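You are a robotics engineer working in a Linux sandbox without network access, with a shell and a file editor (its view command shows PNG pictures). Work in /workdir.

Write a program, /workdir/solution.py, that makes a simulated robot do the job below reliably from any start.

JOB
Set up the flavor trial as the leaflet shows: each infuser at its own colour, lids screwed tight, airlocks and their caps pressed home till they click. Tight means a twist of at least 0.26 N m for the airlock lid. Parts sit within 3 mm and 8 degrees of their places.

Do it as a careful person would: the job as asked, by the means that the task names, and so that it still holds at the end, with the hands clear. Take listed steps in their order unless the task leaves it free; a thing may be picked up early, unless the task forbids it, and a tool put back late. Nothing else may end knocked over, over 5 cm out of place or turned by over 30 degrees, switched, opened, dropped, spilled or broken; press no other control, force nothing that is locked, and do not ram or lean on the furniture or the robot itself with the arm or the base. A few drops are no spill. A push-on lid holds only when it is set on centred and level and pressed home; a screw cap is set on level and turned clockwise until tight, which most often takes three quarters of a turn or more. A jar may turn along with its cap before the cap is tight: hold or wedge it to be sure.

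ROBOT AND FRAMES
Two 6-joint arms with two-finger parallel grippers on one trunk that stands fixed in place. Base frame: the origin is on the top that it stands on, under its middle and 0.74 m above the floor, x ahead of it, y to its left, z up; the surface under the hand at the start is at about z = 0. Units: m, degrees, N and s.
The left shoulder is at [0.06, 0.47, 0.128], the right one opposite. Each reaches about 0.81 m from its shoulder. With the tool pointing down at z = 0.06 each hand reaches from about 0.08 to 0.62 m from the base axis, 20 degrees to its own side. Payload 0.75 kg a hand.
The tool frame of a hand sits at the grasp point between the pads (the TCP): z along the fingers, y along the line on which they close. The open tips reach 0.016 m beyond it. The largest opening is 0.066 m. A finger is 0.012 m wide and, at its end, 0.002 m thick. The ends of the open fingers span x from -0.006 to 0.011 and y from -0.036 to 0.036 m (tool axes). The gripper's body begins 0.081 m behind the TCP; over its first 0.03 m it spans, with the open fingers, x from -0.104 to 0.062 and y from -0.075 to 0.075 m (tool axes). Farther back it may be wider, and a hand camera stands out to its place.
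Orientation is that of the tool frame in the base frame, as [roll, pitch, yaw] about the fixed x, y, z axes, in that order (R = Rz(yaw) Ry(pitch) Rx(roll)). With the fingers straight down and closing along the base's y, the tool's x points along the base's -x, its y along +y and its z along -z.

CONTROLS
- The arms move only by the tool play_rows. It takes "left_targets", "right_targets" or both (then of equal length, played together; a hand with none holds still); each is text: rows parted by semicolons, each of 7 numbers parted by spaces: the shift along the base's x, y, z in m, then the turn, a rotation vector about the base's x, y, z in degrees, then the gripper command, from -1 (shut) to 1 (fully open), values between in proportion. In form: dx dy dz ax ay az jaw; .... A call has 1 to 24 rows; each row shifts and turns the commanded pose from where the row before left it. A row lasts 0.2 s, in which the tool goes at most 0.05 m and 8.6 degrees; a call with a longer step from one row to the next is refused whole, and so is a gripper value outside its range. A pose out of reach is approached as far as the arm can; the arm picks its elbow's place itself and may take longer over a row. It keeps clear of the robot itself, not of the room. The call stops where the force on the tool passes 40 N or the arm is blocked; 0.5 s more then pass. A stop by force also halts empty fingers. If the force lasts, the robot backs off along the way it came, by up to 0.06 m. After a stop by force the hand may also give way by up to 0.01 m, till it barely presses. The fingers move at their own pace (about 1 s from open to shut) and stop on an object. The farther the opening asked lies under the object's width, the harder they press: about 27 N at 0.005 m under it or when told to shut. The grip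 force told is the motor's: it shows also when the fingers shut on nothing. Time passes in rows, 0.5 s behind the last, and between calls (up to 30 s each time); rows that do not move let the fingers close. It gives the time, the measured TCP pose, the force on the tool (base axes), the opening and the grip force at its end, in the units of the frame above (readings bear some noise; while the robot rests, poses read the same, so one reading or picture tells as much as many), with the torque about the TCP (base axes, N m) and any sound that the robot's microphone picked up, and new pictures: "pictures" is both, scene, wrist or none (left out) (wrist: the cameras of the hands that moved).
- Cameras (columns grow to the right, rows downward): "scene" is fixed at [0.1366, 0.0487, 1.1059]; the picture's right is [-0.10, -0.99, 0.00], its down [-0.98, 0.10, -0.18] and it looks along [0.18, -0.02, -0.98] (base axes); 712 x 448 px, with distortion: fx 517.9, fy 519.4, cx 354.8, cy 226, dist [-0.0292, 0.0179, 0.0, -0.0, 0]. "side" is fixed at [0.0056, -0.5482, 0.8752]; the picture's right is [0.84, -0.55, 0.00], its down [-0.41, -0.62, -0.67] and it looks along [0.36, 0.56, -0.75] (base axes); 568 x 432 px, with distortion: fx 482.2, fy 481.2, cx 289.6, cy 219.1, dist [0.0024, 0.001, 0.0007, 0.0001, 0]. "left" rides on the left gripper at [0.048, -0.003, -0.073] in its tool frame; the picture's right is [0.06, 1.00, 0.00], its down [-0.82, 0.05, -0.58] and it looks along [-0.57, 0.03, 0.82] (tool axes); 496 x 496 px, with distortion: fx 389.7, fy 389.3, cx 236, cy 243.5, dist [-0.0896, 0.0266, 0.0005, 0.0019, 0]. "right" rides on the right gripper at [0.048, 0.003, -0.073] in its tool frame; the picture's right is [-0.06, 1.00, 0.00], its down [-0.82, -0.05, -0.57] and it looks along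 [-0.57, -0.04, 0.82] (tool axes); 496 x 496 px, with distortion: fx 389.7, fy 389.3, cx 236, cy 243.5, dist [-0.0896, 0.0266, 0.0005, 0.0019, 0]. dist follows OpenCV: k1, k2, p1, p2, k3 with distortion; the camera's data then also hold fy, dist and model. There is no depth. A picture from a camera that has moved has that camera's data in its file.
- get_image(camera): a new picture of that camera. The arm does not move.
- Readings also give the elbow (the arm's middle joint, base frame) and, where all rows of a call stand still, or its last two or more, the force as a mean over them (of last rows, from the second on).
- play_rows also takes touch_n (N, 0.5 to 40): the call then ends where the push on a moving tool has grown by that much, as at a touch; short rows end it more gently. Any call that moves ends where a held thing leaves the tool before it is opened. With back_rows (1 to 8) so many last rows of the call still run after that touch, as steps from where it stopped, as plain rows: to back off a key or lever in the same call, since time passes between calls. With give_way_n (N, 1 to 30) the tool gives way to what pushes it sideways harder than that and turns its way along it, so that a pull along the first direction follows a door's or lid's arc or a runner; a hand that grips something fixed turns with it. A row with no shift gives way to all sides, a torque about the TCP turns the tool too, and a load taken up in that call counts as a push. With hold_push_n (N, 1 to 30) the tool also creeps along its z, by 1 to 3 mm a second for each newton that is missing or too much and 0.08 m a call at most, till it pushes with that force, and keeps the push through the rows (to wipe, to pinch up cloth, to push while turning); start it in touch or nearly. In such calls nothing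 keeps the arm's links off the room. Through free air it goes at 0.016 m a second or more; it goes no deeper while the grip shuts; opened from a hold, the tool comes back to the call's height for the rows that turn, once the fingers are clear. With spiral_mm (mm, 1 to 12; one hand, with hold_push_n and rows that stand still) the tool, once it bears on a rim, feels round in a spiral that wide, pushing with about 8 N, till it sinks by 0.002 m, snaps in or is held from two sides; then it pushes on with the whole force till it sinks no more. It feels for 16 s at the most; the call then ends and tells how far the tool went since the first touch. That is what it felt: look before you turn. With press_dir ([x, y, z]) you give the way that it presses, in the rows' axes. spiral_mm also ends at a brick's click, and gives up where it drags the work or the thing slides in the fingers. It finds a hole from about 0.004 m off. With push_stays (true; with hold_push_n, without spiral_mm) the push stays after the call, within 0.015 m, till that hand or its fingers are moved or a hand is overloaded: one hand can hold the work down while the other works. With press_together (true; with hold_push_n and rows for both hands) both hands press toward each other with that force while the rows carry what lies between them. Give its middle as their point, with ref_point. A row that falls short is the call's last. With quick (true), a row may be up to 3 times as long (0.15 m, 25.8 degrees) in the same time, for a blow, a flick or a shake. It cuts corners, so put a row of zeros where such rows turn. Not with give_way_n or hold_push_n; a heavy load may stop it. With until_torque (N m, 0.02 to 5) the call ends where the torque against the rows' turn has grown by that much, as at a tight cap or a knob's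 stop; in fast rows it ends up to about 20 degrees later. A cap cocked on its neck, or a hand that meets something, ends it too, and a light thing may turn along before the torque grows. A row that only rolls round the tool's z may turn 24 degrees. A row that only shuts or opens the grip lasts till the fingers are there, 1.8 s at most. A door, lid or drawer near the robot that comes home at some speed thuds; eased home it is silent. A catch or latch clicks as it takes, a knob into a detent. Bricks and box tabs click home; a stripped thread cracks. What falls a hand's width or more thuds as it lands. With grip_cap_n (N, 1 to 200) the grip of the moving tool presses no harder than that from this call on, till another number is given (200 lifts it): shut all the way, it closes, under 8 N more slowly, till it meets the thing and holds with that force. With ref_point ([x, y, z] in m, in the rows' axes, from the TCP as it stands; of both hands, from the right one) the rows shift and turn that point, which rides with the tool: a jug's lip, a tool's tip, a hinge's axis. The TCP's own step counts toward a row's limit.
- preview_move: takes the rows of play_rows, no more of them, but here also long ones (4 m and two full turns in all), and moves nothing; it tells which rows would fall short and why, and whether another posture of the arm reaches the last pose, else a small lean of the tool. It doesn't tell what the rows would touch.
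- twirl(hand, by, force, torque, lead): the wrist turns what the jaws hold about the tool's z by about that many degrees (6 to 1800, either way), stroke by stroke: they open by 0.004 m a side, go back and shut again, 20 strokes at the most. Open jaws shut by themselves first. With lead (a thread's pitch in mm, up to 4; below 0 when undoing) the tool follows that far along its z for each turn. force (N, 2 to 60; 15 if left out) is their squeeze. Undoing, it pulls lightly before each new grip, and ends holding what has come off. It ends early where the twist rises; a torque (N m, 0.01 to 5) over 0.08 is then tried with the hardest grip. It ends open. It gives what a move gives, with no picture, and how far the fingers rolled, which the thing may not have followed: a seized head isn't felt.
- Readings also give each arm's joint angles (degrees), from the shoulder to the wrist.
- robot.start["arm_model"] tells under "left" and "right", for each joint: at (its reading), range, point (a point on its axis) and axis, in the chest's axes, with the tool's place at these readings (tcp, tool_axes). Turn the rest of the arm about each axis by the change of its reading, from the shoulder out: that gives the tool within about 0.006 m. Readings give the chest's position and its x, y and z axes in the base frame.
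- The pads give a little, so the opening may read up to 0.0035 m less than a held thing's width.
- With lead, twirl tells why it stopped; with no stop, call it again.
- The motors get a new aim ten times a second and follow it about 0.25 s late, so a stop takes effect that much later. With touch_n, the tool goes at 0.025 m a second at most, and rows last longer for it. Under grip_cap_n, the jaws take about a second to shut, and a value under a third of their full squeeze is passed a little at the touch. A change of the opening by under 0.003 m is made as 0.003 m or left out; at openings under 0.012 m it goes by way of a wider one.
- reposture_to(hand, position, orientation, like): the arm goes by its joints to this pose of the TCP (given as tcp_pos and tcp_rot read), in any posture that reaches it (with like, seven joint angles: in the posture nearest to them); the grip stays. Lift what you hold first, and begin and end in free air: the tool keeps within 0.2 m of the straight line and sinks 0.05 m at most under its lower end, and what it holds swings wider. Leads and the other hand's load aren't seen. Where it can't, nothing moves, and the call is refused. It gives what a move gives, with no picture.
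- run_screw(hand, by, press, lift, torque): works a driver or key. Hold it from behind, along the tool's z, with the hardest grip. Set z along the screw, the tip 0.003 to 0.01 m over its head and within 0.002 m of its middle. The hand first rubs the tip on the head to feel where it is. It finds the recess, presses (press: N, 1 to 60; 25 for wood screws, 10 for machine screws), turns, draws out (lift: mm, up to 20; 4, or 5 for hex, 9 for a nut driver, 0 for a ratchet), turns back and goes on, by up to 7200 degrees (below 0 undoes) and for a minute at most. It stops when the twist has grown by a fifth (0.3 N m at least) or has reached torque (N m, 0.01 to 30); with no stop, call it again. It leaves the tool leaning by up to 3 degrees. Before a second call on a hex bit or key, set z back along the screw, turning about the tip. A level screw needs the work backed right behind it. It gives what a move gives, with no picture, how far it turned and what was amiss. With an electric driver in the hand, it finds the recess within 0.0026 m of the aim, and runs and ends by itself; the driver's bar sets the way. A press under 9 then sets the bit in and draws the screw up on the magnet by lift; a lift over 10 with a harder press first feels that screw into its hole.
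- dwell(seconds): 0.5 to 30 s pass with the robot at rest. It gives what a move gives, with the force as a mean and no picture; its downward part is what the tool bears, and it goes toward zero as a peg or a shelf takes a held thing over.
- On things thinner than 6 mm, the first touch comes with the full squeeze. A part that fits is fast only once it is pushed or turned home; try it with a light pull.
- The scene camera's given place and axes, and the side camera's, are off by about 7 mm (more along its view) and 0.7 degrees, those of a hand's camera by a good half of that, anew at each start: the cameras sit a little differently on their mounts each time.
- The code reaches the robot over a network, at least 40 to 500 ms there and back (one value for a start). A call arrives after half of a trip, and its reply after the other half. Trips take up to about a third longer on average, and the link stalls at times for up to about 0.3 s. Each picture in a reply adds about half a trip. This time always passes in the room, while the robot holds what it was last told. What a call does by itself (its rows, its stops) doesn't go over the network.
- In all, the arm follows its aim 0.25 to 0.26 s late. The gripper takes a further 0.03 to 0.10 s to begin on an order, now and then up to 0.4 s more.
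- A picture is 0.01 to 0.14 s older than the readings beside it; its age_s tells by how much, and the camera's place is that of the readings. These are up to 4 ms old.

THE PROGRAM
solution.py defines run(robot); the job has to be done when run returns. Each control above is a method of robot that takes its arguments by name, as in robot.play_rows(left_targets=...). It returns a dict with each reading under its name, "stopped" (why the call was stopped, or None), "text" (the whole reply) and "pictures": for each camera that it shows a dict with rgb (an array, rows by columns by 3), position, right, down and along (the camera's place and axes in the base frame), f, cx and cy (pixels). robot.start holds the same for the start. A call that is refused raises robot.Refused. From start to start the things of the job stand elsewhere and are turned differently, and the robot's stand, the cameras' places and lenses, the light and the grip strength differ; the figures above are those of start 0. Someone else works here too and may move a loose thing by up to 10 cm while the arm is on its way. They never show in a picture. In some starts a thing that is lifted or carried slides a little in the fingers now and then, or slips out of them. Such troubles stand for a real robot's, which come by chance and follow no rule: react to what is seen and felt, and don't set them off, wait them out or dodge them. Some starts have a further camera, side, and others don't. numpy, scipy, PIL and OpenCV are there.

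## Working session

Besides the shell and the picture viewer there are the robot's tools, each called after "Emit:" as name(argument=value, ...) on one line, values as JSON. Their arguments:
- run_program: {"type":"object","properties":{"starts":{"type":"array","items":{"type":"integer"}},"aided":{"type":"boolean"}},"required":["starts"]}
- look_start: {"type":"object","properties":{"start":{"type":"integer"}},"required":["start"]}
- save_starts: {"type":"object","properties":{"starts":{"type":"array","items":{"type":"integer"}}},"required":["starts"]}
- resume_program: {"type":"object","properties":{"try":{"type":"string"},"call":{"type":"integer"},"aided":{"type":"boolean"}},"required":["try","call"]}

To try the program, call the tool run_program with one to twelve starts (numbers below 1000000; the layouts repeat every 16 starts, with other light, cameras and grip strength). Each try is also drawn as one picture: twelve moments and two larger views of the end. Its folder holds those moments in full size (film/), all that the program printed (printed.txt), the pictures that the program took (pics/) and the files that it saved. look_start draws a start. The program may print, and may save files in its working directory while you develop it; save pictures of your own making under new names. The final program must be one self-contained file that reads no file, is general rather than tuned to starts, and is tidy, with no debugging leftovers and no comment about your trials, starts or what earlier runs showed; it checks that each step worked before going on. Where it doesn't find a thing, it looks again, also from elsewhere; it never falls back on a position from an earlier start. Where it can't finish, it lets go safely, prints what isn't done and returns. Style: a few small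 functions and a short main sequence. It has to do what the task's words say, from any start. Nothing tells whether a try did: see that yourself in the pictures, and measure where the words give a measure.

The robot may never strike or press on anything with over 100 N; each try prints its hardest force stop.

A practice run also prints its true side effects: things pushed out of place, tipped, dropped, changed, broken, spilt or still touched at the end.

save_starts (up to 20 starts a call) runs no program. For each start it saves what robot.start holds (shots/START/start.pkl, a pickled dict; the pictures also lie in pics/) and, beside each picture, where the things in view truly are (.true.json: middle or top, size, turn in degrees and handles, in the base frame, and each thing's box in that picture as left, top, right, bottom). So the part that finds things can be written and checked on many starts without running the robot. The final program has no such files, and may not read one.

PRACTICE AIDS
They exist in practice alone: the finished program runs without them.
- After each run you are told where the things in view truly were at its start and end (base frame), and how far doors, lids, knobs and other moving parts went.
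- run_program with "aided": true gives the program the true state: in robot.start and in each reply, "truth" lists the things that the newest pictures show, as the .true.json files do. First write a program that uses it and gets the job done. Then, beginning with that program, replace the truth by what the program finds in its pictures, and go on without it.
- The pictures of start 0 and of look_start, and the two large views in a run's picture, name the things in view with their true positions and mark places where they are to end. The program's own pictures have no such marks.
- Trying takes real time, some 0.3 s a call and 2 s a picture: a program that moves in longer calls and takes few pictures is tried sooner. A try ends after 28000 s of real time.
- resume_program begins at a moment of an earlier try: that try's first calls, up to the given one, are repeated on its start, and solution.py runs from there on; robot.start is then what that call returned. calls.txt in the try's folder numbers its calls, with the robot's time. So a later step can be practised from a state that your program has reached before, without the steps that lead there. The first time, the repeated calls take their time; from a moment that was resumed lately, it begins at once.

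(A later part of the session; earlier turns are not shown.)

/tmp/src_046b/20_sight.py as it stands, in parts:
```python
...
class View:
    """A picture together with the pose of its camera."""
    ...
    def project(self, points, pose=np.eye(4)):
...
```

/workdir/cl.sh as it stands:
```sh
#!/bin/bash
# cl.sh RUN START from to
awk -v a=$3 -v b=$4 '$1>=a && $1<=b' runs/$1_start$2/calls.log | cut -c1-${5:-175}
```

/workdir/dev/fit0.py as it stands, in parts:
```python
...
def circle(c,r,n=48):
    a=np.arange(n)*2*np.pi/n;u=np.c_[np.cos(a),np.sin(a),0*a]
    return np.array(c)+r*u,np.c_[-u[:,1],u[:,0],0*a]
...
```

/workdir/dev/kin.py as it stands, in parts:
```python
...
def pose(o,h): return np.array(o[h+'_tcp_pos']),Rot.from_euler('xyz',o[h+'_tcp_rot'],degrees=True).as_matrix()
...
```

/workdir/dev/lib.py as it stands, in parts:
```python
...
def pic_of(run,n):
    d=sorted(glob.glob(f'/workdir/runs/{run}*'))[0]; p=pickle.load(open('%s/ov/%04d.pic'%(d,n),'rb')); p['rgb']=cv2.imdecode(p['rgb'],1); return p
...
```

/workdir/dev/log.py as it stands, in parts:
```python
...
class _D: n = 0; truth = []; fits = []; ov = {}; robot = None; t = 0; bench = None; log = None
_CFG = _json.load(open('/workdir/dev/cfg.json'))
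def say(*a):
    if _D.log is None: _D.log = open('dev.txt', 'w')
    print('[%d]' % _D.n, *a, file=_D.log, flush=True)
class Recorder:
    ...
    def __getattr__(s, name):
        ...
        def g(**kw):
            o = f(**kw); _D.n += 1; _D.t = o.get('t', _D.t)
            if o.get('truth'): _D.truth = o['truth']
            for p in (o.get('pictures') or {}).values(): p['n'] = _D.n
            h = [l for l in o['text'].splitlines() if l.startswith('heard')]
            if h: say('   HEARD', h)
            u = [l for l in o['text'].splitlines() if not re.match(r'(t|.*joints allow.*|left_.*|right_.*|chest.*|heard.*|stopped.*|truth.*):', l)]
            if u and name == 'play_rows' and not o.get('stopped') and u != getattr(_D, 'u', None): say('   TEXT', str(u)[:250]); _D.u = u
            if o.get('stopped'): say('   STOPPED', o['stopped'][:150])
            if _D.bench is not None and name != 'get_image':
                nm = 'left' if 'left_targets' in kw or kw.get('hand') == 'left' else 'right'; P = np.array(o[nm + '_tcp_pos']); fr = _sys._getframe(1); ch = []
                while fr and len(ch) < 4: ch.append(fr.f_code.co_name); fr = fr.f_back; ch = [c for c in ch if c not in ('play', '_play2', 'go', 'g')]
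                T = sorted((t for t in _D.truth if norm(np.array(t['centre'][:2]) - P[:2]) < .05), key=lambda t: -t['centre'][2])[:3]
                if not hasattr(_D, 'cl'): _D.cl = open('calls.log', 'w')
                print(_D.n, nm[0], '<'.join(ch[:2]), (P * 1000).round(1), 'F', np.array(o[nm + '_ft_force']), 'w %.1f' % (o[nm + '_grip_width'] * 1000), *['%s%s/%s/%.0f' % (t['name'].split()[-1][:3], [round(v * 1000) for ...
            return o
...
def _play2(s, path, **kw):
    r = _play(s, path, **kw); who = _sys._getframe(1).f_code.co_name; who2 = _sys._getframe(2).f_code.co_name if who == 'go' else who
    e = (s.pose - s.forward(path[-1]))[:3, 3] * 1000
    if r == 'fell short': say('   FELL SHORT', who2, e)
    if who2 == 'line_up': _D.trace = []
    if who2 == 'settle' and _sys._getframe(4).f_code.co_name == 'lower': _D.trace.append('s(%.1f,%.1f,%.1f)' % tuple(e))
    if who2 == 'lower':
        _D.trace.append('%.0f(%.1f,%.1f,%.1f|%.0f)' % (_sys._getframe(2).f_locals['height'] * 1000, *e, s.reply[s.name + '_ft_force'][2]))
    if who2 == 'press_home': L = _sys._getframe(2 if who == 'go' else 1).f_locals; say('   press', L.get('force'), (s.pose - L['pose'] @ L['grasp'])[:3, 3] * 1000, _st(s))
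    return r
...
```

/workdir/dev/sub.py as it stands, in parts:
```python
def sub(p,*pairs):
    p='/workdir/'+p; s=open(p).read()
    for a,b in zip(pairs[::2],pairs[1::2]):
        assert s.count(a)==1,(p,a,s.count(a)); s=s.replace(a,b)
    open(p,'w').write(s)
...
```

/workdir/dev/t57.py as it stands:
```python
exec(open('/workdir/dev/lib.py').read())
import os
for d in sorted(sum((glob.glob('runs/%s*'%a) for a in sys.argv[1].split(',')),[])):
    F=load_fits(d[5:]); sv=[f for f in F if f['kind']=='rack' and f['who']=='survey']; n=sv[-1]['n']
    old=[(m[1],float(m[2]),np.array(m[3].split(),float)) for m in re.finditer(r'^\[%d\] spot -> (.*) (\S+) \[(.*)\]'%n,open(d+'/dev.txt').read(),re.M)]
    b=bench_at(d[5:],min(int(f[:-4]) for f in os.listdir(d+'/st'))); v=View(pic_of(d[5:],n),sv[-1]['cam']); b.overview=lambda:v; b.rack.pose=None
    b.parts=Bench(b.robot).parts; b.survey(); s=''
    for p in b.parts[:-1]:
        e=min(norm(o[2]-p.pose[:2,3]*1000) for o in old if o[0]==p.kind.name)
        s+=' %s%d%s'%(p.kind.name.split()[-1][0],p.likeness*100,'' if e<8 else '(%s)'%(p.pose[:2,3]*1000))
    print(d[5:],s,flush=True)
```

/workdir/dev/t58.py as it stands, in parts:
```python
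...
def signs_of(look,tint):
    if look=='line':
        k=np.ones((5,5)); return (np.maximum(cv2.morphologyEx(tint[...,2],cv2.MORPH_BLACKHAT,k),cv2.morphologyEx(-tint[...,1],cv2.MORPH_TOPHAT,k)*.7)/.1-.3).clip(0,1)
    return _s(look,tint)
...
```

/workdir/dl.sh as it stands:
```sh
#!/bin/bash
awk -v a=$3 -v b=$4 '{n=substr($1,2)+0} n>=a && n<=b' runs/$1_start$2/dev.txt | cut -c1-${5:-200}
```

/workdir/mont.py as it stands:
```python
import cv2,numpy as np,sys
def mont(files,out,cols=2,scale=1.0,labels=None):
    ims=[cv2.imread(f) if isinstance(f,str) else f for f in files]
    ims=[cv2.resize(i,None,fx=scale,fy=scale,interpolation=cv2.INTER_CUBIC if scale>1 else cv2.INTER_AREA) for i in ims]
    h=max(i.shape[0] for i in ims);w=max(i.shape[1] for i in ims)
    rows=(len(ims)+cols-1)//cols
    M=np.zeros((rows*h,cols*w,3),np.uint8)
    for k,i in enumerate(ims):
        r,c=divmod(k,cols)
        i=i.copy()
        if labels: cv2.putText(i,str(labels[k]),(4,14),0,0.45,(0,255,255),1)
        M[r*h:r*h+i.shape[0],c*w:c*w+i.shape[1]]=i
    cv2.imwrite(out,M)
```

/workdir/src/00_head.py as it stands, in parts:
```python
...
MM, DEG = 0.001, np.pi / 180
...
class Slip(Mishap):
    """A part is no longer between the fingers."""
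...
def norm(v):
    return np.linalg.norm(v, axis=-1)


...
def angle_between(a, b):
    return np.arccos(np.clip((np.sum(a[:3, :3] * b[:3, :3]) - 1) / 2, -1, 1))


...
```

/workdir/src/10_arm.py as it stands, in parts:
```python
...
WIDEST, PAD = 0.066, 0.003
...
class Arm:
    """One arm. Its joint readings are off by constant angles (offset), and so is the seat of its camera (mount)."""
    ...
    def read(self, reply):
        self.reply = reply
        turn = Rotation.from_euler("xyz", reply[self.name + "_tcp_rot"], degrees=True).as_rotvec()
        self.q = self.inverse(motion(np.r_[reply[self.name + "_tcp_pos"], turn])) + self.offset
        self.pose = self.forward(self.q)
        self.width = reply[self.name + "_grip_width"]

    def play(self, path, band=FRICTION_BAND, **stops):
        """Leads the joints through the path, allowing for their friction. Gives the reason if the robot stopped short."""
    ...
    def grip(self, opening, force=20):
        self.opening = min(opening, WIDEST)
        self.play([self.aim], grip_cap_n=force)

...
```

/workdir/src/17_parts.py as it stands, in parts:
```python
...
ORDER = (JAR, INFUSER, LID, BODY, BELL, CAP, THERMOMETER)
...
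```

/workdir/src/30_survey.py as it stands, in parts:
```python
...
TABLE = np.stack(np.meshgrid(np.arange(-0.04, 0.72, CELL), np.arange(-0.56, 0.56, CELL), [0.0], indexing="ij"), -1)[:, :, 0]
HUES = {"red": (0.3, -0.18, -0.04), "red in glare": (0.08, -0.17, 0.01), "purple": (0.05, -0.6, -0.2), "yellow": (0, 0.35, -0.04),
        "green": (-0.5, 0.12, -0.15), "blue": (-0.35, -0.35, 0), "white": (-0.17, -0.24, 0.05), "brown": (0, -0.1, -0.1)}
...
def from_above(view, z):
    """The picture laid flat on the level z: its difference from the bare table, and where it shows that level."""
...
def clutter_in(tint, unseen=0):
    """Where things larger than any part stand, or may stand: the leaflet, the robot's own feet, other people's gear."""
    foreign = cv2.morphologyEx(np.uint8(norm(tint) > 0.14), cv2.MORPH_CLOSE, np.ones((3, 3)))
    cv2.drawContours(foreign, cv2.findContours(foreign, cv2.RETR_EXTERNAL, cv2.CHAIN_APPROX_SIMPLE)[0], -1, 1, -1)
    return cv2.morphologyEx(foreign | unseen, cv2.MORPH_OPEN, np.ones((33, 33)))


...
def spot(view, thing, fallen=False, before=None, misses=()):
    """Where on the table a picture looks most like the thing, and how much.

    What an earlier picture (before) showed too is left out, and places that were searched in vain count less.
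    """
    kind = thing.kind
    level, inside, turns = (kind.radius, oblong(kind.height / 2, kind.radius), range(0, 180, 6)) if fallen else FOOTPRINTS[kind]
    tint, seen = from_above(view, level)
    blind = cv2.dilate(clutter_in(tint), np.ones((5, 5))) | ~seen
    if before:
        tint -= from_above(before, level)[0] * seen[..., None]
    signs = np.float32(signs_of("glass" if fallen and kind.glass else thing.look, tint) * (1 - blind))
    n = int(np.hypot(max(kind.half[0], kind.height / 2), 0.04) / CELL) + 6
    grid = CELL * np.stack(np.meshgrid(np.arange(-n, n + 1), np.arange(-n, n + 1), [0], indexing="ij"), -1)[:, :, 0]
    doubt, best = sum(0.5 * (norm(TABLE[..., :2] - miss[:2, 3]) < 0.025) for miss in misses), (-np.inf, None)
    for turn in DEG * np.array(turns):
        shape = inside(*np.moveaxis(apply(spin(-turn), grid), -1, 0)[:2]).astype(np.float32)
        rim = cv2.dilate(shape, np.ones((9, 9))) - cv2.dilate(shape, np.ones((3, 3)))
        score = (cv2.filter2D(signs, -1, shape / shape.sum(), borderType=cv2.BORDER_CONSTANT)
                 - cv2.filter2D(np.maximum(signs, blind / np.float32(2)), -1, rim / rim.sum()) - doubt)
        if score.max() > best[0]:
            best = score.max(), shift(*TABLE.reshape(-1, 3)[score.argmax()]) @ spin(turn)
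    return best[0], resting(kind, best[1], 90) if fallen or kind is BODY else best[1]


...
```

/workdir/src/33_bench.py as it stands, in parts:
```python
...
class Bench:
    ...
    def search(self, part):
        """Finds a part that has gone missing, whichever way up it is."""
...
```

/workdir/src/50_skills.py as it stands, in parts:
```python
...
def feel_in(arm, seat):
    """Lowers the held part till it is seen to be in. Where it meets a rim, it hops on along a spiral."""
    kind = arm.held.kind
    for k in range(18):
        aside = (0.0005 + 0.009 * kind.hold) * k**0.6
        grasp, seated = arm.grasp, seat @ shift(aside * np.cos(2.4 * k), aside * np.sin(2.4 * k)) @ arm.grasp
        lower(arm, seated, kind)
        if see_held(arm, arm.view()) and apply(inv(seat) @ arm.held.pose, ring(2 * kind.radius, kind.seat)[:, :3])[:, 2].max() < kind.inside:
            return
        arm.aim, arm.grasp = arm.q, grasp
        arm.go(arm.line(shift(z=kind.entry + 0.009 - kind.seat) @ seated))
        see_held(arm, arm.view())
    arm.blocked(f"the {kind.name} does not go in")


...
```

View /workdir/v/a.png

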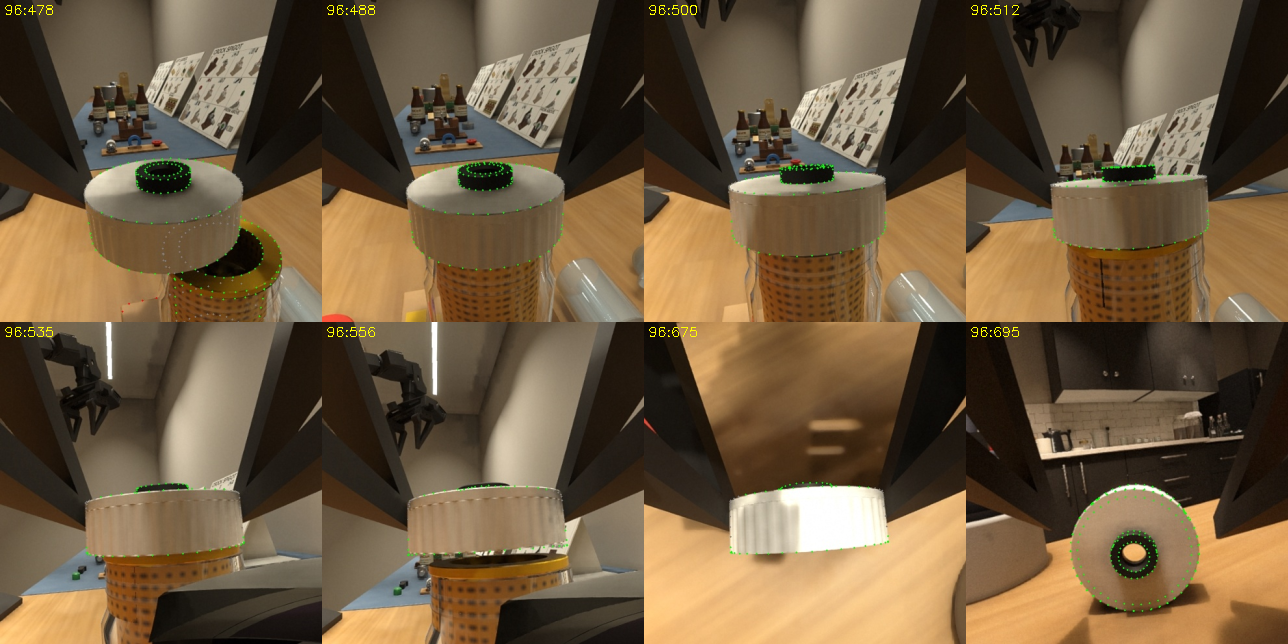

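```bash
cd /workdir && ./dl.sh 048 96 812 836 190 | grep -v holder; ./cl.sh 048 96 820 826; ./dl.sh 048 96 876 900 190 | grep -v holder; ./cl.sh 048 96 884 890;  ./dl.sh 048 97 632 660 190 | grep -v holder; ./cl.sh 048 97 640 646
```

```text
[812]    press 8 [0.  0.4 0.2] F [-1.6  1.8 14. ] Mz -0.06 w 0.0 g 23
[813]    press 13 [0.1 0.3 0.1] F [-0.1  1.9 17.5] Mz -0.11 w 0.0 g 23
[814]    HEARD ['heard: snap']
[814]    press 18 [ 0.2  0.1 -1. ] F [ 1.3  0.  24.2] Mz 0.09 w 0.0 g 23
[816]    press 18 [-0.3 -0.4 23.5] F [-0.8  2.1 -4.6] Mz -0.02 w 0.0 g 23
[816] === advance airlock body t 1446
[816] pick_up airlock body left slot 1 tilt -42 head -61 open 51 cost 4.1 turn True at [404.8 165.7  20.3]
[819]   fit examine body 0.45/1.00 moved [ 1.9  1.4 -0.3] tilt 89.8 | err [-0.3  5.1  2. ] tilt 90
[819]   fit refine rack 0.56/0.87 moved [0.8 3.4 0.5] tilt 0.0
[823]   fit examine body 0.43/1.00 moved [-0.2 -0.4 -0.4] tilt 89.7 | err [-0.5  4.7  1.7] tilt 90
[823]   fit examine body 0.34/1.00 moved [0.2 1.  0.3] tilt 90.7 | err [ 0.1 30.7  2. ] tilt 90
[823]   fit refine rack 0.56/0.87 moved [-1.2  2.2  0.2] tilt 0.0
[825] !!! MISHAP the hand has met something
[825] === recover
[831] === advance airlock body t 1474
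[831] pick_up airlock body right slot 2 tilt -42 head 72 open 51 cost 4.7 turn True at [230.  -63.1  15.8]
[835]   fit examine body 0.55/1.00 moved [-0.6 -3.8  0.8] tilt 89.1
820 l line_up<pick_up [418.1 204.2  46.9] F [ 0.8 -0.7  2.6] w 50.7 bod[407, 162, 18]/90/-157
821 l settle<line_up [424.  209.9  41.8] F [-0.7  1.4  2.2] w 50.7
822 l settle<line_up [422.  208.4  41.2] F [0.6 0.8 2.5] w 50.7 bod[407, 162, 18]/90/-157
824 l reach_in<pick_up [410.4 186.9  24.4] F [ 2.8  4.4 10. ] w 49.9 bod[407, 162, 18]/90/-157
825 l reach_in<pick_up [412.1 185.7  24.1] F [-12.7  12.7  13.5] w 49.0 bod[407, 162, 18]/90/-157
826 l relax<free_hands [412.3 184.8  24.2] F [-4.2  4.7  6.7] w 49.6 bod[407, 162, 18]/90/-157
[877]    press 18 [-2.7  0.7 27.8] F [ -9.3 -14.5  -7.7] Mz 0.10 w 0.0 g 13
[877] === advance airlock body t 1565
[877] pick_up airlock body left slot 1 tilt -70 head -80 open 44 cost 7.4 turn True at [406.5 166.7  19.7]
[883]   fit examine body 0.44/1.00 moved [ 0.1 -1.   0.7] tilt 89.8 | err [-0.4  3.7  2.4] tilt 90
[883]   fit refine rack 0.47/0.81 moved [ 1.8 -3.   1.9] tilt 0.0
[887]   fit examine body 0.49/1.00 moved [-0.2 -0.  -0.8] tilt 89.8 | err [-0.6  3.7  1.6] tilt 90
[887]   fit examine body 0.39/0.98 moved [-1.5 -1.6 -1.5] tilt 90.2 | err [-1.7 27.1  0.1] tilt 90
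[887]   fit refine rack 0.53/0.83 moved [-0.5  0.3 -0.6] tilt 0.0
[889] !!! MISHAP the hand has met something
[889] === recover
[895] === advance airlock body t 1602
[895] pick_up airlock body left slot 1 tilt 55 head 108 open 44 cost 8.8 turn True at [406.4 165.7  19.6]
[898]   fit examine body 0.42/0.96 moved [-0.9  1.9 -1.3] tilt 89.9 | err [-1.5  5.5  0.3] tilt 90
884 l line_up<pick_up [428.3 188.2  57.9] F [13.2 -6.2 -1.9] w 50.7 bod[407, 162, 18]/90/-157
885 l settle<line_up [428.5 188.   53.6] F [-3.3  1.5  1.4] w 50.7 bod[407, 162, 18]/90/-157
886 l settle<line_up [428.2 187.5  52.5] F [0.1 0.5 1.7] w 50.7 bod[407, 162, 18]/90/-157
888 l reach_in<pick_up [412.2 177.   25.9] F [4.7 0.1 6.4] w 50.3 bod[407, 162, 18]/90/-157
889 l reach_in<pick_up [412.4 177.2  25.7] F [ 9.2 -0.5 11.2] w 49.7 bod[407, 162, 18]/90/-157
890 l relax<free_hands [412.2 177.4  25.9] F [ 8.4 -1.7  5.4] w 50.0 bod[407, 162, 18]/90/-157
[632]    press 13 [-1.5  0.6 24. ] F [-3.3  6.  -4.7] Mz 0.00 w 0.0 g 9
[632] === advance airlock body t 1043
[632] pick_up airlock body right slot 1 tilt -70 head 48 open 51 cost 20.7 turn True at [486.5 -69.1  14.6]
[639]   fit examine body 0.47/1.00 moved [-0.9  0.5  1.7] tilt 89.4 | err [-2.4  0.4 -1.7] tilt 90
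[644]   fit examine body 0.52/1.00 moved [0.3 0.2 0.4] tilt 89.6 | err [-2.1  0.6 -1.3] tilt 90
[644]   fit examine body 0.40/0.94 moved [-0. -0. -0.] tilt 90.9 | err [-18.8 -18.1  -1.1] tilt 90
[645] !!! MISHAP the hand has met something
[645] === recover
[651] === advance airlock body t 1080
[651] pick_up airlock body right slot 1 tilt -70 head 48 open 51 cost 29.4 turn True at [485.9 -68.4  16.7]
[655]   fit examine body 0.46/1.00 moved [-0.2 -0.1 -0.2] tilt 89.6 | err [-2.3  0.5 -1.5] tilt 90
[660]   fit examine body 0.52/1.00 moved [0.2 0.1 0.3] tilt 89.7 | err [-2.1  0.6 -1.2] tilt 90
[660]   fit examine body 0.40/0.94 moved [-0. -0.  0.] tilt 90.8 | err [-18.7 -18.2  -1.1] tilt 90
640 r line_up<pick_up [471.1 -91.9  69.1] F [-8.3 -6.8 -0.3] w 51.4 bod[488, -69, 18]/90/-17
641 r settle<line_up [471.5 -91.4  62.1] F [-0.2  0.4  2.8] w 51.4 bod[488, -69, 18]/90/-17
642 r settle<line_up [470.5 -92.5  59.7] F [4.3 3.2 1.8] w 51.4 bod[488, -69, 18]/90/-17
643 r settle<line_up [470.  -91.4  62.8] F [1.9 2.  2.2] w 51.4 bod[488, -69, 18]/90/-17
645 r reach_in<pick_up [484.3 -76.2  57.1] F [-5.1 -6.1 17.9] w 51.4 bod[488, -69, 18]/90/-17
646 r relax<free_hands [484.3 -75.9  57.7] F [4.6 3.8 1.2] w 51.4 bod[488, -69, 18]/90/-17
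```

```bash
cd /workdir && ./dl.sh 048 104 596 650 170 | grep -v "holder\|genexpr"; ./dl.sh 048 98 612 640 170 | grep -v "holder\|genexpr"; grep -l "robot's body" runs/04[78]_*/dev.txt; grep -B2 -A2 "robot's body" runs/048_*/dev.txt | cut -c1-260
```

```text
[600]   fit examine body 0.50/0.64 moved [-2.2 -2.9 -0.5] tilt 92.2
[600]   fit refine body 0.48/0.84 moved [  0.6 -12.9  -2.4] tilt 84.2 | err [ 5.2 -1.1 -3.1] tilt 90
[603]   fit examine body 0.50/0.66 moved [ 0.3  0.2 -0.7] tilt 90.8
[603]   fit examine body 0.37/1.00 moved [-0.  -0.1  0.4] tilt 89.2 | err [-27.5 -29.1  -2. ] tilt 90
[603]   fit refine body 0.54/0.63 moved [  0.6 -12.5  -1.5] tilt 86.9 | err [ 5.1 -0.7 -2.2] tilt 90
[604] reach_in -> [ 0.1  0.4 -2.1] F [ 2.1 -2.1  3.6] Mz -0.10 w 51.4 g 0
[605] pick_up -> airlock body left slot 1 tilt 89 head -10 open 51 cost 11.3 turn True at [429.  182.7  15.9] F [-0.8 -0.8  4.9] Mz -0.11 w 35.0 g 17 grasp off [2.8 0.  7
[606]    HEARD ['heard: thud']
[606]    STOPPED stopped in row 10 (left hand): the held thing left the tool; the commanded pose is now the measured one
[606] !!! MISHAP a part slipped out of the left hand
[606] === recover
[612] === advance airlock body t 1038
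[613] spot -> airlock body 0.84 [420.9 175.9]
[613] spot -> airlock body 0.70 [467.5 112.2] fallen
[616]   fit inspect body 0.55/1.00 moved [ 0.2 -0.1 -0.4] tilt 92.3
[616]   fit refine rack 0.71/0.48 moved [0.9 1.7 0.1] tilt 0.0
[616]   fit refine body 0.00/0.94 moved [ 1.7 -0.4  0.3] tilt 87.2
[616] pick_up airlock body left slot 0 tilt 90 head -34 open 51 cost 9.5 turn True at [486.1 206.3  15.8]
[619]   fit examine body 0.02/0.85 moved [ 4.9 -0.9  0.5] tilt 86.3
[619] !!! MISHAP the airlock body is not where it was
[619] === recover
[625] === advance airlock body t 1068
[626] spot -> airlock body 0.57 [717.5 420.2]
[626] spot -> airlock body 0.51 [717.5 420.2] fallen
[629]   fit inspect body 0.62/1.00 moved [ 0.6 -0.  -1. ] tilt 93.0 | err [ 5.8 -2.7 -3.8] tilt 90
[629] pick_up airlock body left slot 0 tilt 130 head -39 open 51 cost 10.6 turn False at [693.8 460.3  14.2]
[632]   fit examine body 0.54/0.78 moved [-0.1  1.6  0.6] tilt 91.0 | err [ 5.8 -1.2 -3.2] tilt 90
[636]   fit examine body 0.52/0.99 moved [ 0.1 -0.3 -0.9] tilt 90.8 | err [ 5.9 -1.5 -4.1] tilt 90
[636]   fit examine body 0.35/1.00 moved [ 0.5 -0.4 -0.1] tilt 89.6 | err [ 25.8 -17.6  -4.6] tilt 90
[637] reach_in -> [ 1.1 -1.6  1.1] F [-15.6  -2.    1.9] Mz -0.17 w 51.0 g 0
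[638] pick_up -> airlock body left slot 0 tilt 130 head -39 open 51 cost 10.0 turn False at [693.9 461.5  13.9] F [-3.3  0.2  1.1] Mz -0.16 w 34.1 g 19 grasp off [2.5 0. 
[638] set_down airlock body
[642]   fit see_held body 0.33/0.90 moved [0.1 0.1 0.1] tilt 90.3 | err [3.8 0.8 1.5] tilt 90
[648] === advance airlock body t 1120
[648] pick_up airlock body left slot 0 tilt -42 head -11 open 51 cost 2.0 turn True at [120.  160.   17.5]
[619]   fit come_off_lid lid 0.70/0.94 moved [-0.6 -1.6  0.3] tilt 0.8 | err [2.  3.2 0.2] tilt 0
[620] === advance airlock body t 961
[620] pick_up airlock body left slot 0 tilt -42 head 171 open 51 cost 2.6 turn True at [279.  282.7  16.9]
[624]   fit examine body 0.04/1.00 moved [-0.1  8.8  2. ] tilt 95.0
[624] !!! MISHAP the airlock body is not where it was
[624] === recover
[631] === advance airlock body t 986
[632] spot -> airlock body 0.96 [271.4 377.3]
[632] spot -> airlock body 0.82 [345.6 348.1] fallen
[635]   fit inspect body 0.64/1.00 moved [ 0.1 -0.1 -0.3] tilt 92.8 | err [ 4.   2.9 -1.5] tilt 90
[635] pick_up airlock body left slot 0 tilt -42 head 180 open 44 cost 5.2 turn True at [307.  362.9  16.5]
[638]   fit examine body 0.52/1.00 moved [-1.7 -1.5 -1.3] tilt 88.5 | err [ 2.2  1.3 -2.8] tilt 90
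runs/048_start106/dev.txt
runs/048_start106/dev.txt-[152] === advance jar t 274
runs/048_start106/dev.txt-[152] pick_up jar left slot 0 tilt 130 head -151 open 66 cost 145.9 turn False at [164.4 445.5  26.8]
runs/048_start106/dev.txt:[153]    TEXT ["left hand out of reach, approached as far as the arm can: row 24 (row 24: the arm would meet the robot's body; short by 0.007 m and 0.0 degrees)"]
runs/048_start106/dev.txt:[154]    TEXT ["left hand out of reach, approached as far as the arm can: row 1 (row 1: the arm would meet the robot's body; short by 0.025 m and 1.0 degrees)"]
runs/048_start106/dev.txt-[155]   fit examine jar 0.09/0.74 moved [-4.6  1.2 -0. ] tilt 90.1
runs/048_start106/dev.txt-[155] !!! MISHAP the jar is not where it was
```

```bash
cd /workdir && ./dl.sh 048 106 50 175 150 | grep "jar" | grep -v "see_\|check_seat\|reach_in" | head -60; echo; ./dl.sh 048 99 50 135 150 | grep "jar" | grep -v "see_\|check_seat\|reach_in\|genexpr" | head -30
```

```text
[56] spot -> jar 0.76 [398. 334.]
[56] spot -> jar 0.71 [586. 242.]
[56] spot -> jar 0.33 [112. 438.]
[64]   fit inspect jar 0.26/1.00 moved [ 0.1  0.2 -0.3] tilt 97.5
[67] spot -> jar 0.38 [148. 474.]
[67] spot -> jar 0.39 [113.9 413.4] fallen
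[70]   fit inspect jar 0.38/1.00 moved [-0.2  0.2 -0.2] tilt 89.4
[83] === advance jar t 176
[83] pick_up jar left slot 1 tilt 0 head 50 open 66 cost 1.1 turn True at [398.  334.   47.8]
[89]   fit examine jar 0.54/1.00 moved [-0.8  3.5  1. ] tilt 0.1 | err [3.2 0.5 0.7] tilt 0
[94]   fit examine jar 0.54/1.00 moved [-0.1 -0.3  0.2] tilt 0.1 | err [3.  0.2 0.9] tilt 0
[94]   fit examine jar 0.37/1.00 moved [0.  0.3 4.2] tilt 179.7 | err [3.1 0.5 5.1] tilt 0
[96] pick_up -> jar left slot 1 tilt 0 head 50 open 66 cost 0.3 turn True at [397.  337.2  48.9] F [0.1 0.6 6. ] Mz 0.08 w 51.7 g 19 grasp off [1.9 0.
[118] === advance jar t 233
[118] pick_up jar left slot 2 tilt 12 head -20 open 66 cost 2.1 turn True at [586.  242.   47.8]
[121]   fit examine jar 0.52/1.00 moved [0.8 1.8 0.7] tilt 0.2 | err [3.8 0.8 0.5] tilt 0
[127]   fit examine jar 0.51/1.00 moved [-0.  -0.  -0.5] tilt 0.6 | err [3.8 0.8 0. ] tilt 0
[127]   fit examine jar 0.43/1.00 moved [ 0.7 -0.2  3.5] tilt 178.9 | err [4.5 0.5 3.5] tilt 0
[129] pick_up -> jar left slot 2 tilt 12 head -20 open 66 cost 1.3 turn True at [586.8 243.8  48. ] F [-10.1   5.6   1. ] Mz -0.06 w 52.5 g 19 grasp o
[152] === advance jar t 274
[152] pick_up jar left slot 0 tilt 130 head -151 open 66 cost 145.9 turn False at [164.4 445.5  26.8]
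[155]   fit examine jar 0.09/0.74 moved [-4.6  1.2 -0. ] tilt 90.1
[155] !!! MISHAP the jar is not where it was
[162] === advance jar t 292
[163] spot -> jar 0.15 [128. 468.]
[163] spot -> jar 0.42 [147.  420.5] fallen
[166]   fit inspect jar 0.17/1.00 moved [-0.1  0.   0.2] tilt 84.9
[166] spot -> jar 0.30 [ 242. -466.]
[166] spot -> jar 0.64 [168.1 189.4] fallen
[169]   fit <genexpr> jar 0.55/1.00 moved [ 2.1 -8.5  3. ] tilt 0.2 | err [ 4.1 -2.5 -2.3] tilt 0
[169]   fit inspect jar 0.56/1.00 moved [-0.2  0.6  0.7] tilt 0.4 | err [ 4.  -1.9 -1.5] tilt 0
[169] pick_up jar left slot 0 tilt 0 head -74 open 66 cost 0.5 turn True at [142.  220.1  46.5]
[172]   fit examine jar 0.52/1.00 moved [0.1 0.6 1.6] tilt 0.2 | err [ 4.  -1.3  0.1] tilt 0
[175]   fit examine jar 0.50/1.00 moved [-0.2  0.1  0.3] tilt 0.2 | err [ 3.9 -1.3  0.4] tilt 0
[175]   fit examine jar 0.36/1.00 moved [-0.1 -0.4  4.2] tilt 179.9 | err [ 3.8 -1.7  4.6] tilt 0

[58] spot -> jar 0.85 [186. 254.]
[58] spot -> jar 0.83 [570. 200.]
[58] spot -> jar 0.82 [388. 192.]
[71] === advance jar t 173
[71] pick_up jar left slot 2 tilt 0 head -80 open 66 cost 0.7 turn True at [186.  254.   47.8]
[74]   fit examine jar 0.53/1.00 moved [ 2.  -1.8  0.4] tilt 0.1 | err [ 0.  -0.8  0.1] tilt 0
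[78]   fit examine jar 0.51/1.00 moved [ 0.5  0.4 -0.8] tilt 0.3 | err [ 0.6 -0.4 -0.6] tilt 0
[78]   fit examine jar 0.32/1.00 moved [ 0.1 -0.5  4.3] tilt 179.9 | err [ 0.7 -0.9  3.7] tilt 0
[80] pick_up -> jar left slot 2 tilt 0 head -80 open 66 cost 0.1 turn True at [188.6 252.6  47.4] F [-0.6 -1.8  5.9] Mz 0.13 w 50.7 g 19 grasp off [1.
[114] === advance jar t 249
[114] pick_up jar left slot 1 tilt 12 head -30 open 66 cost 2.0 turn True at [570.  200.   47.8]
[117]   fit examine jar 0.06/0.98 moved [-1.2  6.4 -1.8] tilt 0.1
[117] !!! MISHAP the jar is not where it was
[123] === advance jar t 266
[124] spot -> jar 0.71 [628. 156.]
[124] spot -> jar 0.35 [600.4 146.6] fallen
[127]   fit inspect jar 0.50/1.00 moved [-0.5  0.2  0.6] tilt 0.3 | err [ 0.8 -3.9 -1.9] tilt 0
[127] pick_up jar left slot 1 tilt 0 head -30 open 66 cost 1.0 turn True at [388.  192.   47.8]
[130]   fit examine jar 0.56/1.00 moved [-0.8 -0.8 -0.1] tilt 0.2 | err [ 1.2 -0.8 -0.3] tilt 0
[134]   fit examine jar 0.55/1.00 moved [ 0.1  0.4 -0.2] tilt 0.3 | err [ 1.4 -0.4 -0.5] tilt 0
[134]   fit examine jar 0.40/1.00 moved [ 0.3 -0.2  4.4] tilt 179.7 | err [ 1.6 -0.6  3.9] tilt 0
```

```bash
cd /workdir && cat dev/t58.py; ls runs/048_start106/ov | grep pic | head -24 | tr '\n' ' '; python3 - <<'E'
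exec(open('/workdir/dev/lib.py').read())
p=pic_of('048_start106',56); v=View(p)
im=v.rgb[...,::-1].copy()
for q in [(0.138,0.222,0.095),(0.112,0.438,0.095),(0.148,0.474,.095),(0.06,0.47,0)]:
    uv=v.project([q])[0]; cv2.circle(im,tuple(uv.astype(int)),16,(0,255,0),1)
tint,seen=from_above(v,0.095); cl=clutter_in(tint); s=signs_of('dark line',tint)
a=np.dstack([s*255,s*255,np.maximum(s*255,cl*160)]).astype(np.uint8)[::-1,::-1]
cv2.imwrite('v/a.png',np.hstack([im,cv2.resize(a,(660,448))]))
E
```

```text
exec(open('/workdir/dev/lib.py').read())
import os
_s=signs_of
def signs_of(look,tint):
    if look=='line':
        k=np.ones((5,5)); return (np.maximum(cv2.morphologyEx(tint[...,2],cv2.MORPH_BLACKHAT,k),cv2.morphologyEx(-tint[...,1],cv2.MORPH_TOPHAT,k)*.7)/.1-.3).clip(0,1)
    return _s(look,tint)
HUES['bleu']=HUES['blue']; HUES['bleu in glare']=(-.15,-.22,0)
for d in sorted(sum((glob.glob('runs/%s*'%a) for a in sys.argv[1].split(',')),[])):
    F=load_fits(d[5:]); sv=[f for f in F if f['kind']=='rack' and f['who']=='survey']; n=sv[-1]['n']
    b=bench_at(d[5:],min(int(f[:-4]) for f in os.listdir(d+'/st'))); v=View(pic_of(d[5:],n),sv[-1]['cam'])
    old=[(m[1],float(m[2]),np.array(m[3].split(),float)) for m in re.finditer(r'^\[%d\] spot -> (.*) (\S+) \[(.*)\]'%n,open(d+'/dev.txt').read(),re.M)]
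    v=v.without([b.holder,b.rack],3); s=''
    for kind,looks in ((LID,['white']),(INFUSER,None),(CAP,['red']),(BODY,None),(BELL,['blue','bleu']),(JAR,['dark line','line'])):
        if looks is None:
            for k,l,p in old:
                if k==kind.name: 
                    t=Thing(kind,'white'); t.pose=shift(*p/1000) if kind is INFUSER else spot(v,t)[1]; v=v.without([t],2)
            continue
        for look in looks:
            w=v; o=[]
            for k in range(4):
                t=Thing(kind,look); l,t.pose=spot(w,t); o.append(l*100)
                if k<3: w=w.without([t],2)
            s+=' %s %d/%d'%(look[:4],o[2],o[3])
        v=w
    print(d[5:],s,flush=True)
0006.pic 0009.pic 0012.pic 0015.pic 0018.pic 0021.pic 0024.pic 0027.pic 0034.pic 0037.pic 0040.pic 0043.pic 0046.pic 0049.pic 0052.pic 0056.pic 0060.pic 0064.pic 0070.pic 0074.pic 0080.pic 0083.pic 0089.pic 0094.pic 
```

View /workdir/v/a.png

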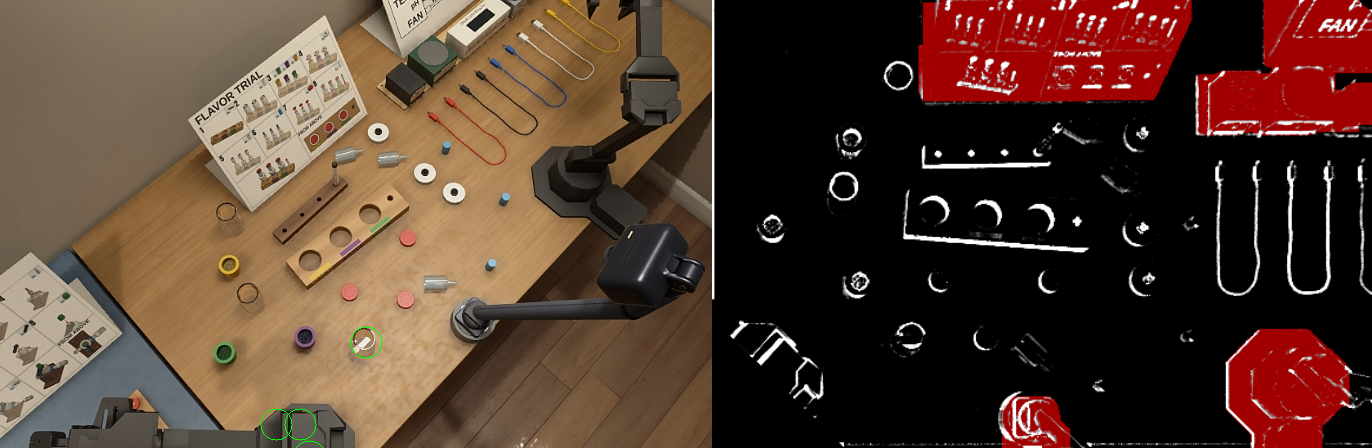

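```bash
cd /workdir && cat runs/04[0-9]_*/dev.txt | grep "fit inspect" | python3 -c "
import sys,re,collections
A=collections.defaultdict(list)
for l in sys.stdin:
    m=re.search(r'inspect (\w+) ([\d.-]+)/([\d.]+).*tilt ([\d.]+)',l.split('|')[0]); A[m[1],'listed' if 'err' in l else 'unlisted'].append((float(m[2]),round(float(m[4]))))
for k,v in sorted(A.items()):
    v.sort(); print(k,len(v),v[:14],'...',v[len(v)//2])
"; ls dev | tr '\n' ' '; grep -l "inspect\|load_drops" dev/t*.py
```

```text
('bell', 'listed') 1 [(0.79, 0)] ... (0.79, 0)
('body', 'listed') 49 [(0.4, 90), (0.42, 90), (0.43, 90), (0.43, 90), (0.44, 89), (0.44, 90), (0.45, 89), (0.45, 92), (0.46, 89), (0.46, 92), (0.47, 89), (0.48, 89), (0.5, 90), (0.51, 51)] ... (0.55, 90)
('body', 'unlisted') 23 [(0.4, 90), (0.41, 90), (0.44, 90), (0.45, 91), (0.48, 90), (0.49, 90), (0.49, 92), (0.5, 90), (0.51, 90), (0.51, 91), (0.52, 90), (0.52, 90), (0.53, 92), (0.55, 92)] ... (0.52, 90)
('cap', 'unlisted') 4 [(0.36, 88), (0.48, 85), (0.5, 86), (0.5, 86)] ... (0.5, 86)
('infuser', 'listed') 2 [(0.7, 0), (0.73, 0)] ... (0.73, 0)
('jar', 'listed') 8 [(0.49, 0), (0.5, 0), (0.51, 0), (0.56, 0), (0.57, 0), (0.61, 0), (0.63, 1), (0.68, 0)] ... (0.57, 0)
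('jar', 'unlisted') 3 [(0.17, 85), (0.26, 98), (0.38, 89)] ... (0.26, 98)
('lid', 'unlisted') 2 [(0.53, 75), (0.69, 0)] ... (0.69, 0)
base0.py benches.pkl bodies.pkl cam0.py cfg.json data.py e1.py e10.py e11.py e12.py e13.py e14.py e15.py e16.py e17.py e2.py e3.py e4.py e5.py e6.py e7.py e8.py e9.py fit0.py kin.py lib.py log.py logs.py offsets.pkl plot.py rec.py sol_048.py state.pkl sub.py t1.py t10.py t11.py t12.py t13.py t14.py t15.py t16.py t17.py t18.py t19.py t2.py t20.py t21.py t22.py t23.py t24.py t25.py t26.py t27.py t28.py t29.py t3.py t30.py t31.py t32.py t33.py t34.py t35.py t36.py t37.py t4.py t41.py t43.py t44.py t45.py t46.py t47.py t48.py t49.py t5.py t50.py t51.py t52.py t53.py t54.py t55.py t56.py t57.py t58.py t59.py t6.py t60.py t61.py t7.py t8.py t9.py x.py x1.py x2.py x3.py x4.py x5.py x6.py dev/t34.py
dev/t35.py
dev/t36.py
dev/t37.py
```

```bash
cd /workdir && for f in $(grep -l "left the tool" runs/*/dev.txt); do echo $f; grep -B6 "left the tool" $f | grep "pick_up ->\|left the tool" | cut -c1-110; done | head -50
cat > /tmp/e.py <<'E'
exec(open('/workdir/dev/sub.py').read())
sub('src/30_survey.py','''HUES = {''','''ROBOT_FEET = norm(abs(TABLE[..., :2]) - (0.06, 0.47)) < 0.12
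HUES = {''','np.ones((5, 5))) | ~seen','np.ones((5, 5))) | ~seen | ROBOT_FEET')
sub('src/50_skills.py','''    kind = arm.held.kind
    for k in range(18):
''','''    kind, first = arm.held.kind, arm.grasp
    for k in range(18):
        if angle_between(arm.grasp, first) > 12 * DEG:
            break
''')
E
python3 /tmp/e.py
cat > dev/drop.py <<'E'
# ---- rehearsal of the recovery: the hand is opened on its way
_go = Arm.go; _D.plan = None; _D.count = {}
def _go2(s, path):
    f = _sys._getframe(1)
    if s.held and f.f_code.co_name == 'travel' and f.f_back.f_code.co_name == 'put_in' and len(path) > 4:
        if _D.plan is None:
            _D.rng = np.random.default_rng(int(s.robot.start['pictures']['scene']['rgb'].sum()))
            ks = _D.rng.choice(7, _CFG.get('drops', 3), replace=False, p=np.array([3, 3, 3, 3, 3, 3, 2]) / 20)
            _D.plan = {(ORDER[k], _D.rng.integers(3) * (k < 6)) for k in ks}; say('DROP PLAN', [(k.name, int(n)) for k, n in _D.plan])
        k = s.held.kind; n = _D.count[k] = _D.count.get(k, -1) + 1
        if (k, n) in _D.plan:
            _go(s, path[:max(2, int(len(path) * _D.rng.uniform(.1, .7)))]); s.grip(WIDEST); s.play([s.aim] * 5)
            say('DROPPED', k.name, s.pose[:3, 3] * 1000); raise Slip('dropped on purpose')
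    return _go(s, path)
Arm.go = _go2
E
sed -i "s/who2 = _sys._getframe(2).f_code.co_name if who == 'go' else who/up = 2 + (_sys._getframe(2).f_code.co_name == '_go2'); who2 = _sys._getframe(up).f_code.co_name if who == 'go' else who/; s/_sys._getframe(4).f_code.co_name == 'lower'/_sys._getframe(up + 2).f_code.co_name == 'lower'/; s/_sys._getframe(2).f_locals\['height'\]/_sys._getframe(up).f_locals['height']/; s/_sys._getframe(2 if who == 'go' else 1).f_locals/_sys._getframe(up if who == 'go' else 1).f_locals/; s/('play', '_play2', 'go', 'g')/('play', '_play2', 'go', '_go2', 'g')/" dev/log.py
echo '{"mishaps":14,"drops":3}' > dev/cfg.json; ./build.sh dev/log.py dev/drop.py; timeout 300 python3 dev/t57.py 048_start106 2>&1 | tail -5
```

```text
runs/037_start32/dev.txt
[246] pick_up -> infuser left slot 2 tilt -12 head -30 open 64 cost 1.6 turn 90 at [340.5 324.8  24.7] F [-0.1
[247]    STOPPED stopped in row 5 (left hand): the held thing left the tool; the commanded pose is now the mea
[247] !!! MISHAP the left arm was stopped: stopped in row 5 (left hand): the held thing left the tool; the com
runs/037_start40/dev.txt
[568] pick_up -> jar left slot 2 tilt -24 head -70 open 66 cost 2.0 turn 70 at [155.9 169.3  48.1] F [ 1.3 -2.
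[569]    STOPPED stopped in row 6 (left hand): the held thing left the tool; the commanded pose is now the mea
[569] !!! MISHAP the left arm was stopped: stopped in row 6 (left hand): the held thing left the tool; the com
runs/040_start54/dev.txt
[181] pick_up -> jar right slot 2 tilt 12 head 70 open 66 cost 0.6 turn True at [238.9  55.7  47.4] F [-1.3 -4
[182]    STOPPED stopped in row 5 (right hand): the held thing left the tool; the commanded pose is now the me
runs/047_start92/dev.txt
[548] pick_up -> airlock body right slot 2 tilt -42 head 77 open 51 cost 1.5 turn True at [ 385.4 -158.9   21.
[549]    STOPPED stopped in row 5 (right hand): the held thing left the tool; the commanded pose is now the me
runs/048_start104/dev.txt
[605] pick_up -> airlock body left slot 1 tilt 89 head -10 open 51 cost 11.3 turn True at [429.  182.7  15.9] 
[606]    STOPPED stopped in row 10 (left hand): the held thing left the tool; the commanded pose is now the me
1607 solution.py
048_start106  l97 l96 l94 i67 i88 i82 c97 c96 c94 b96 b96 b81 b93 b86 b81 j76 j71 j30([142. 220.])
```

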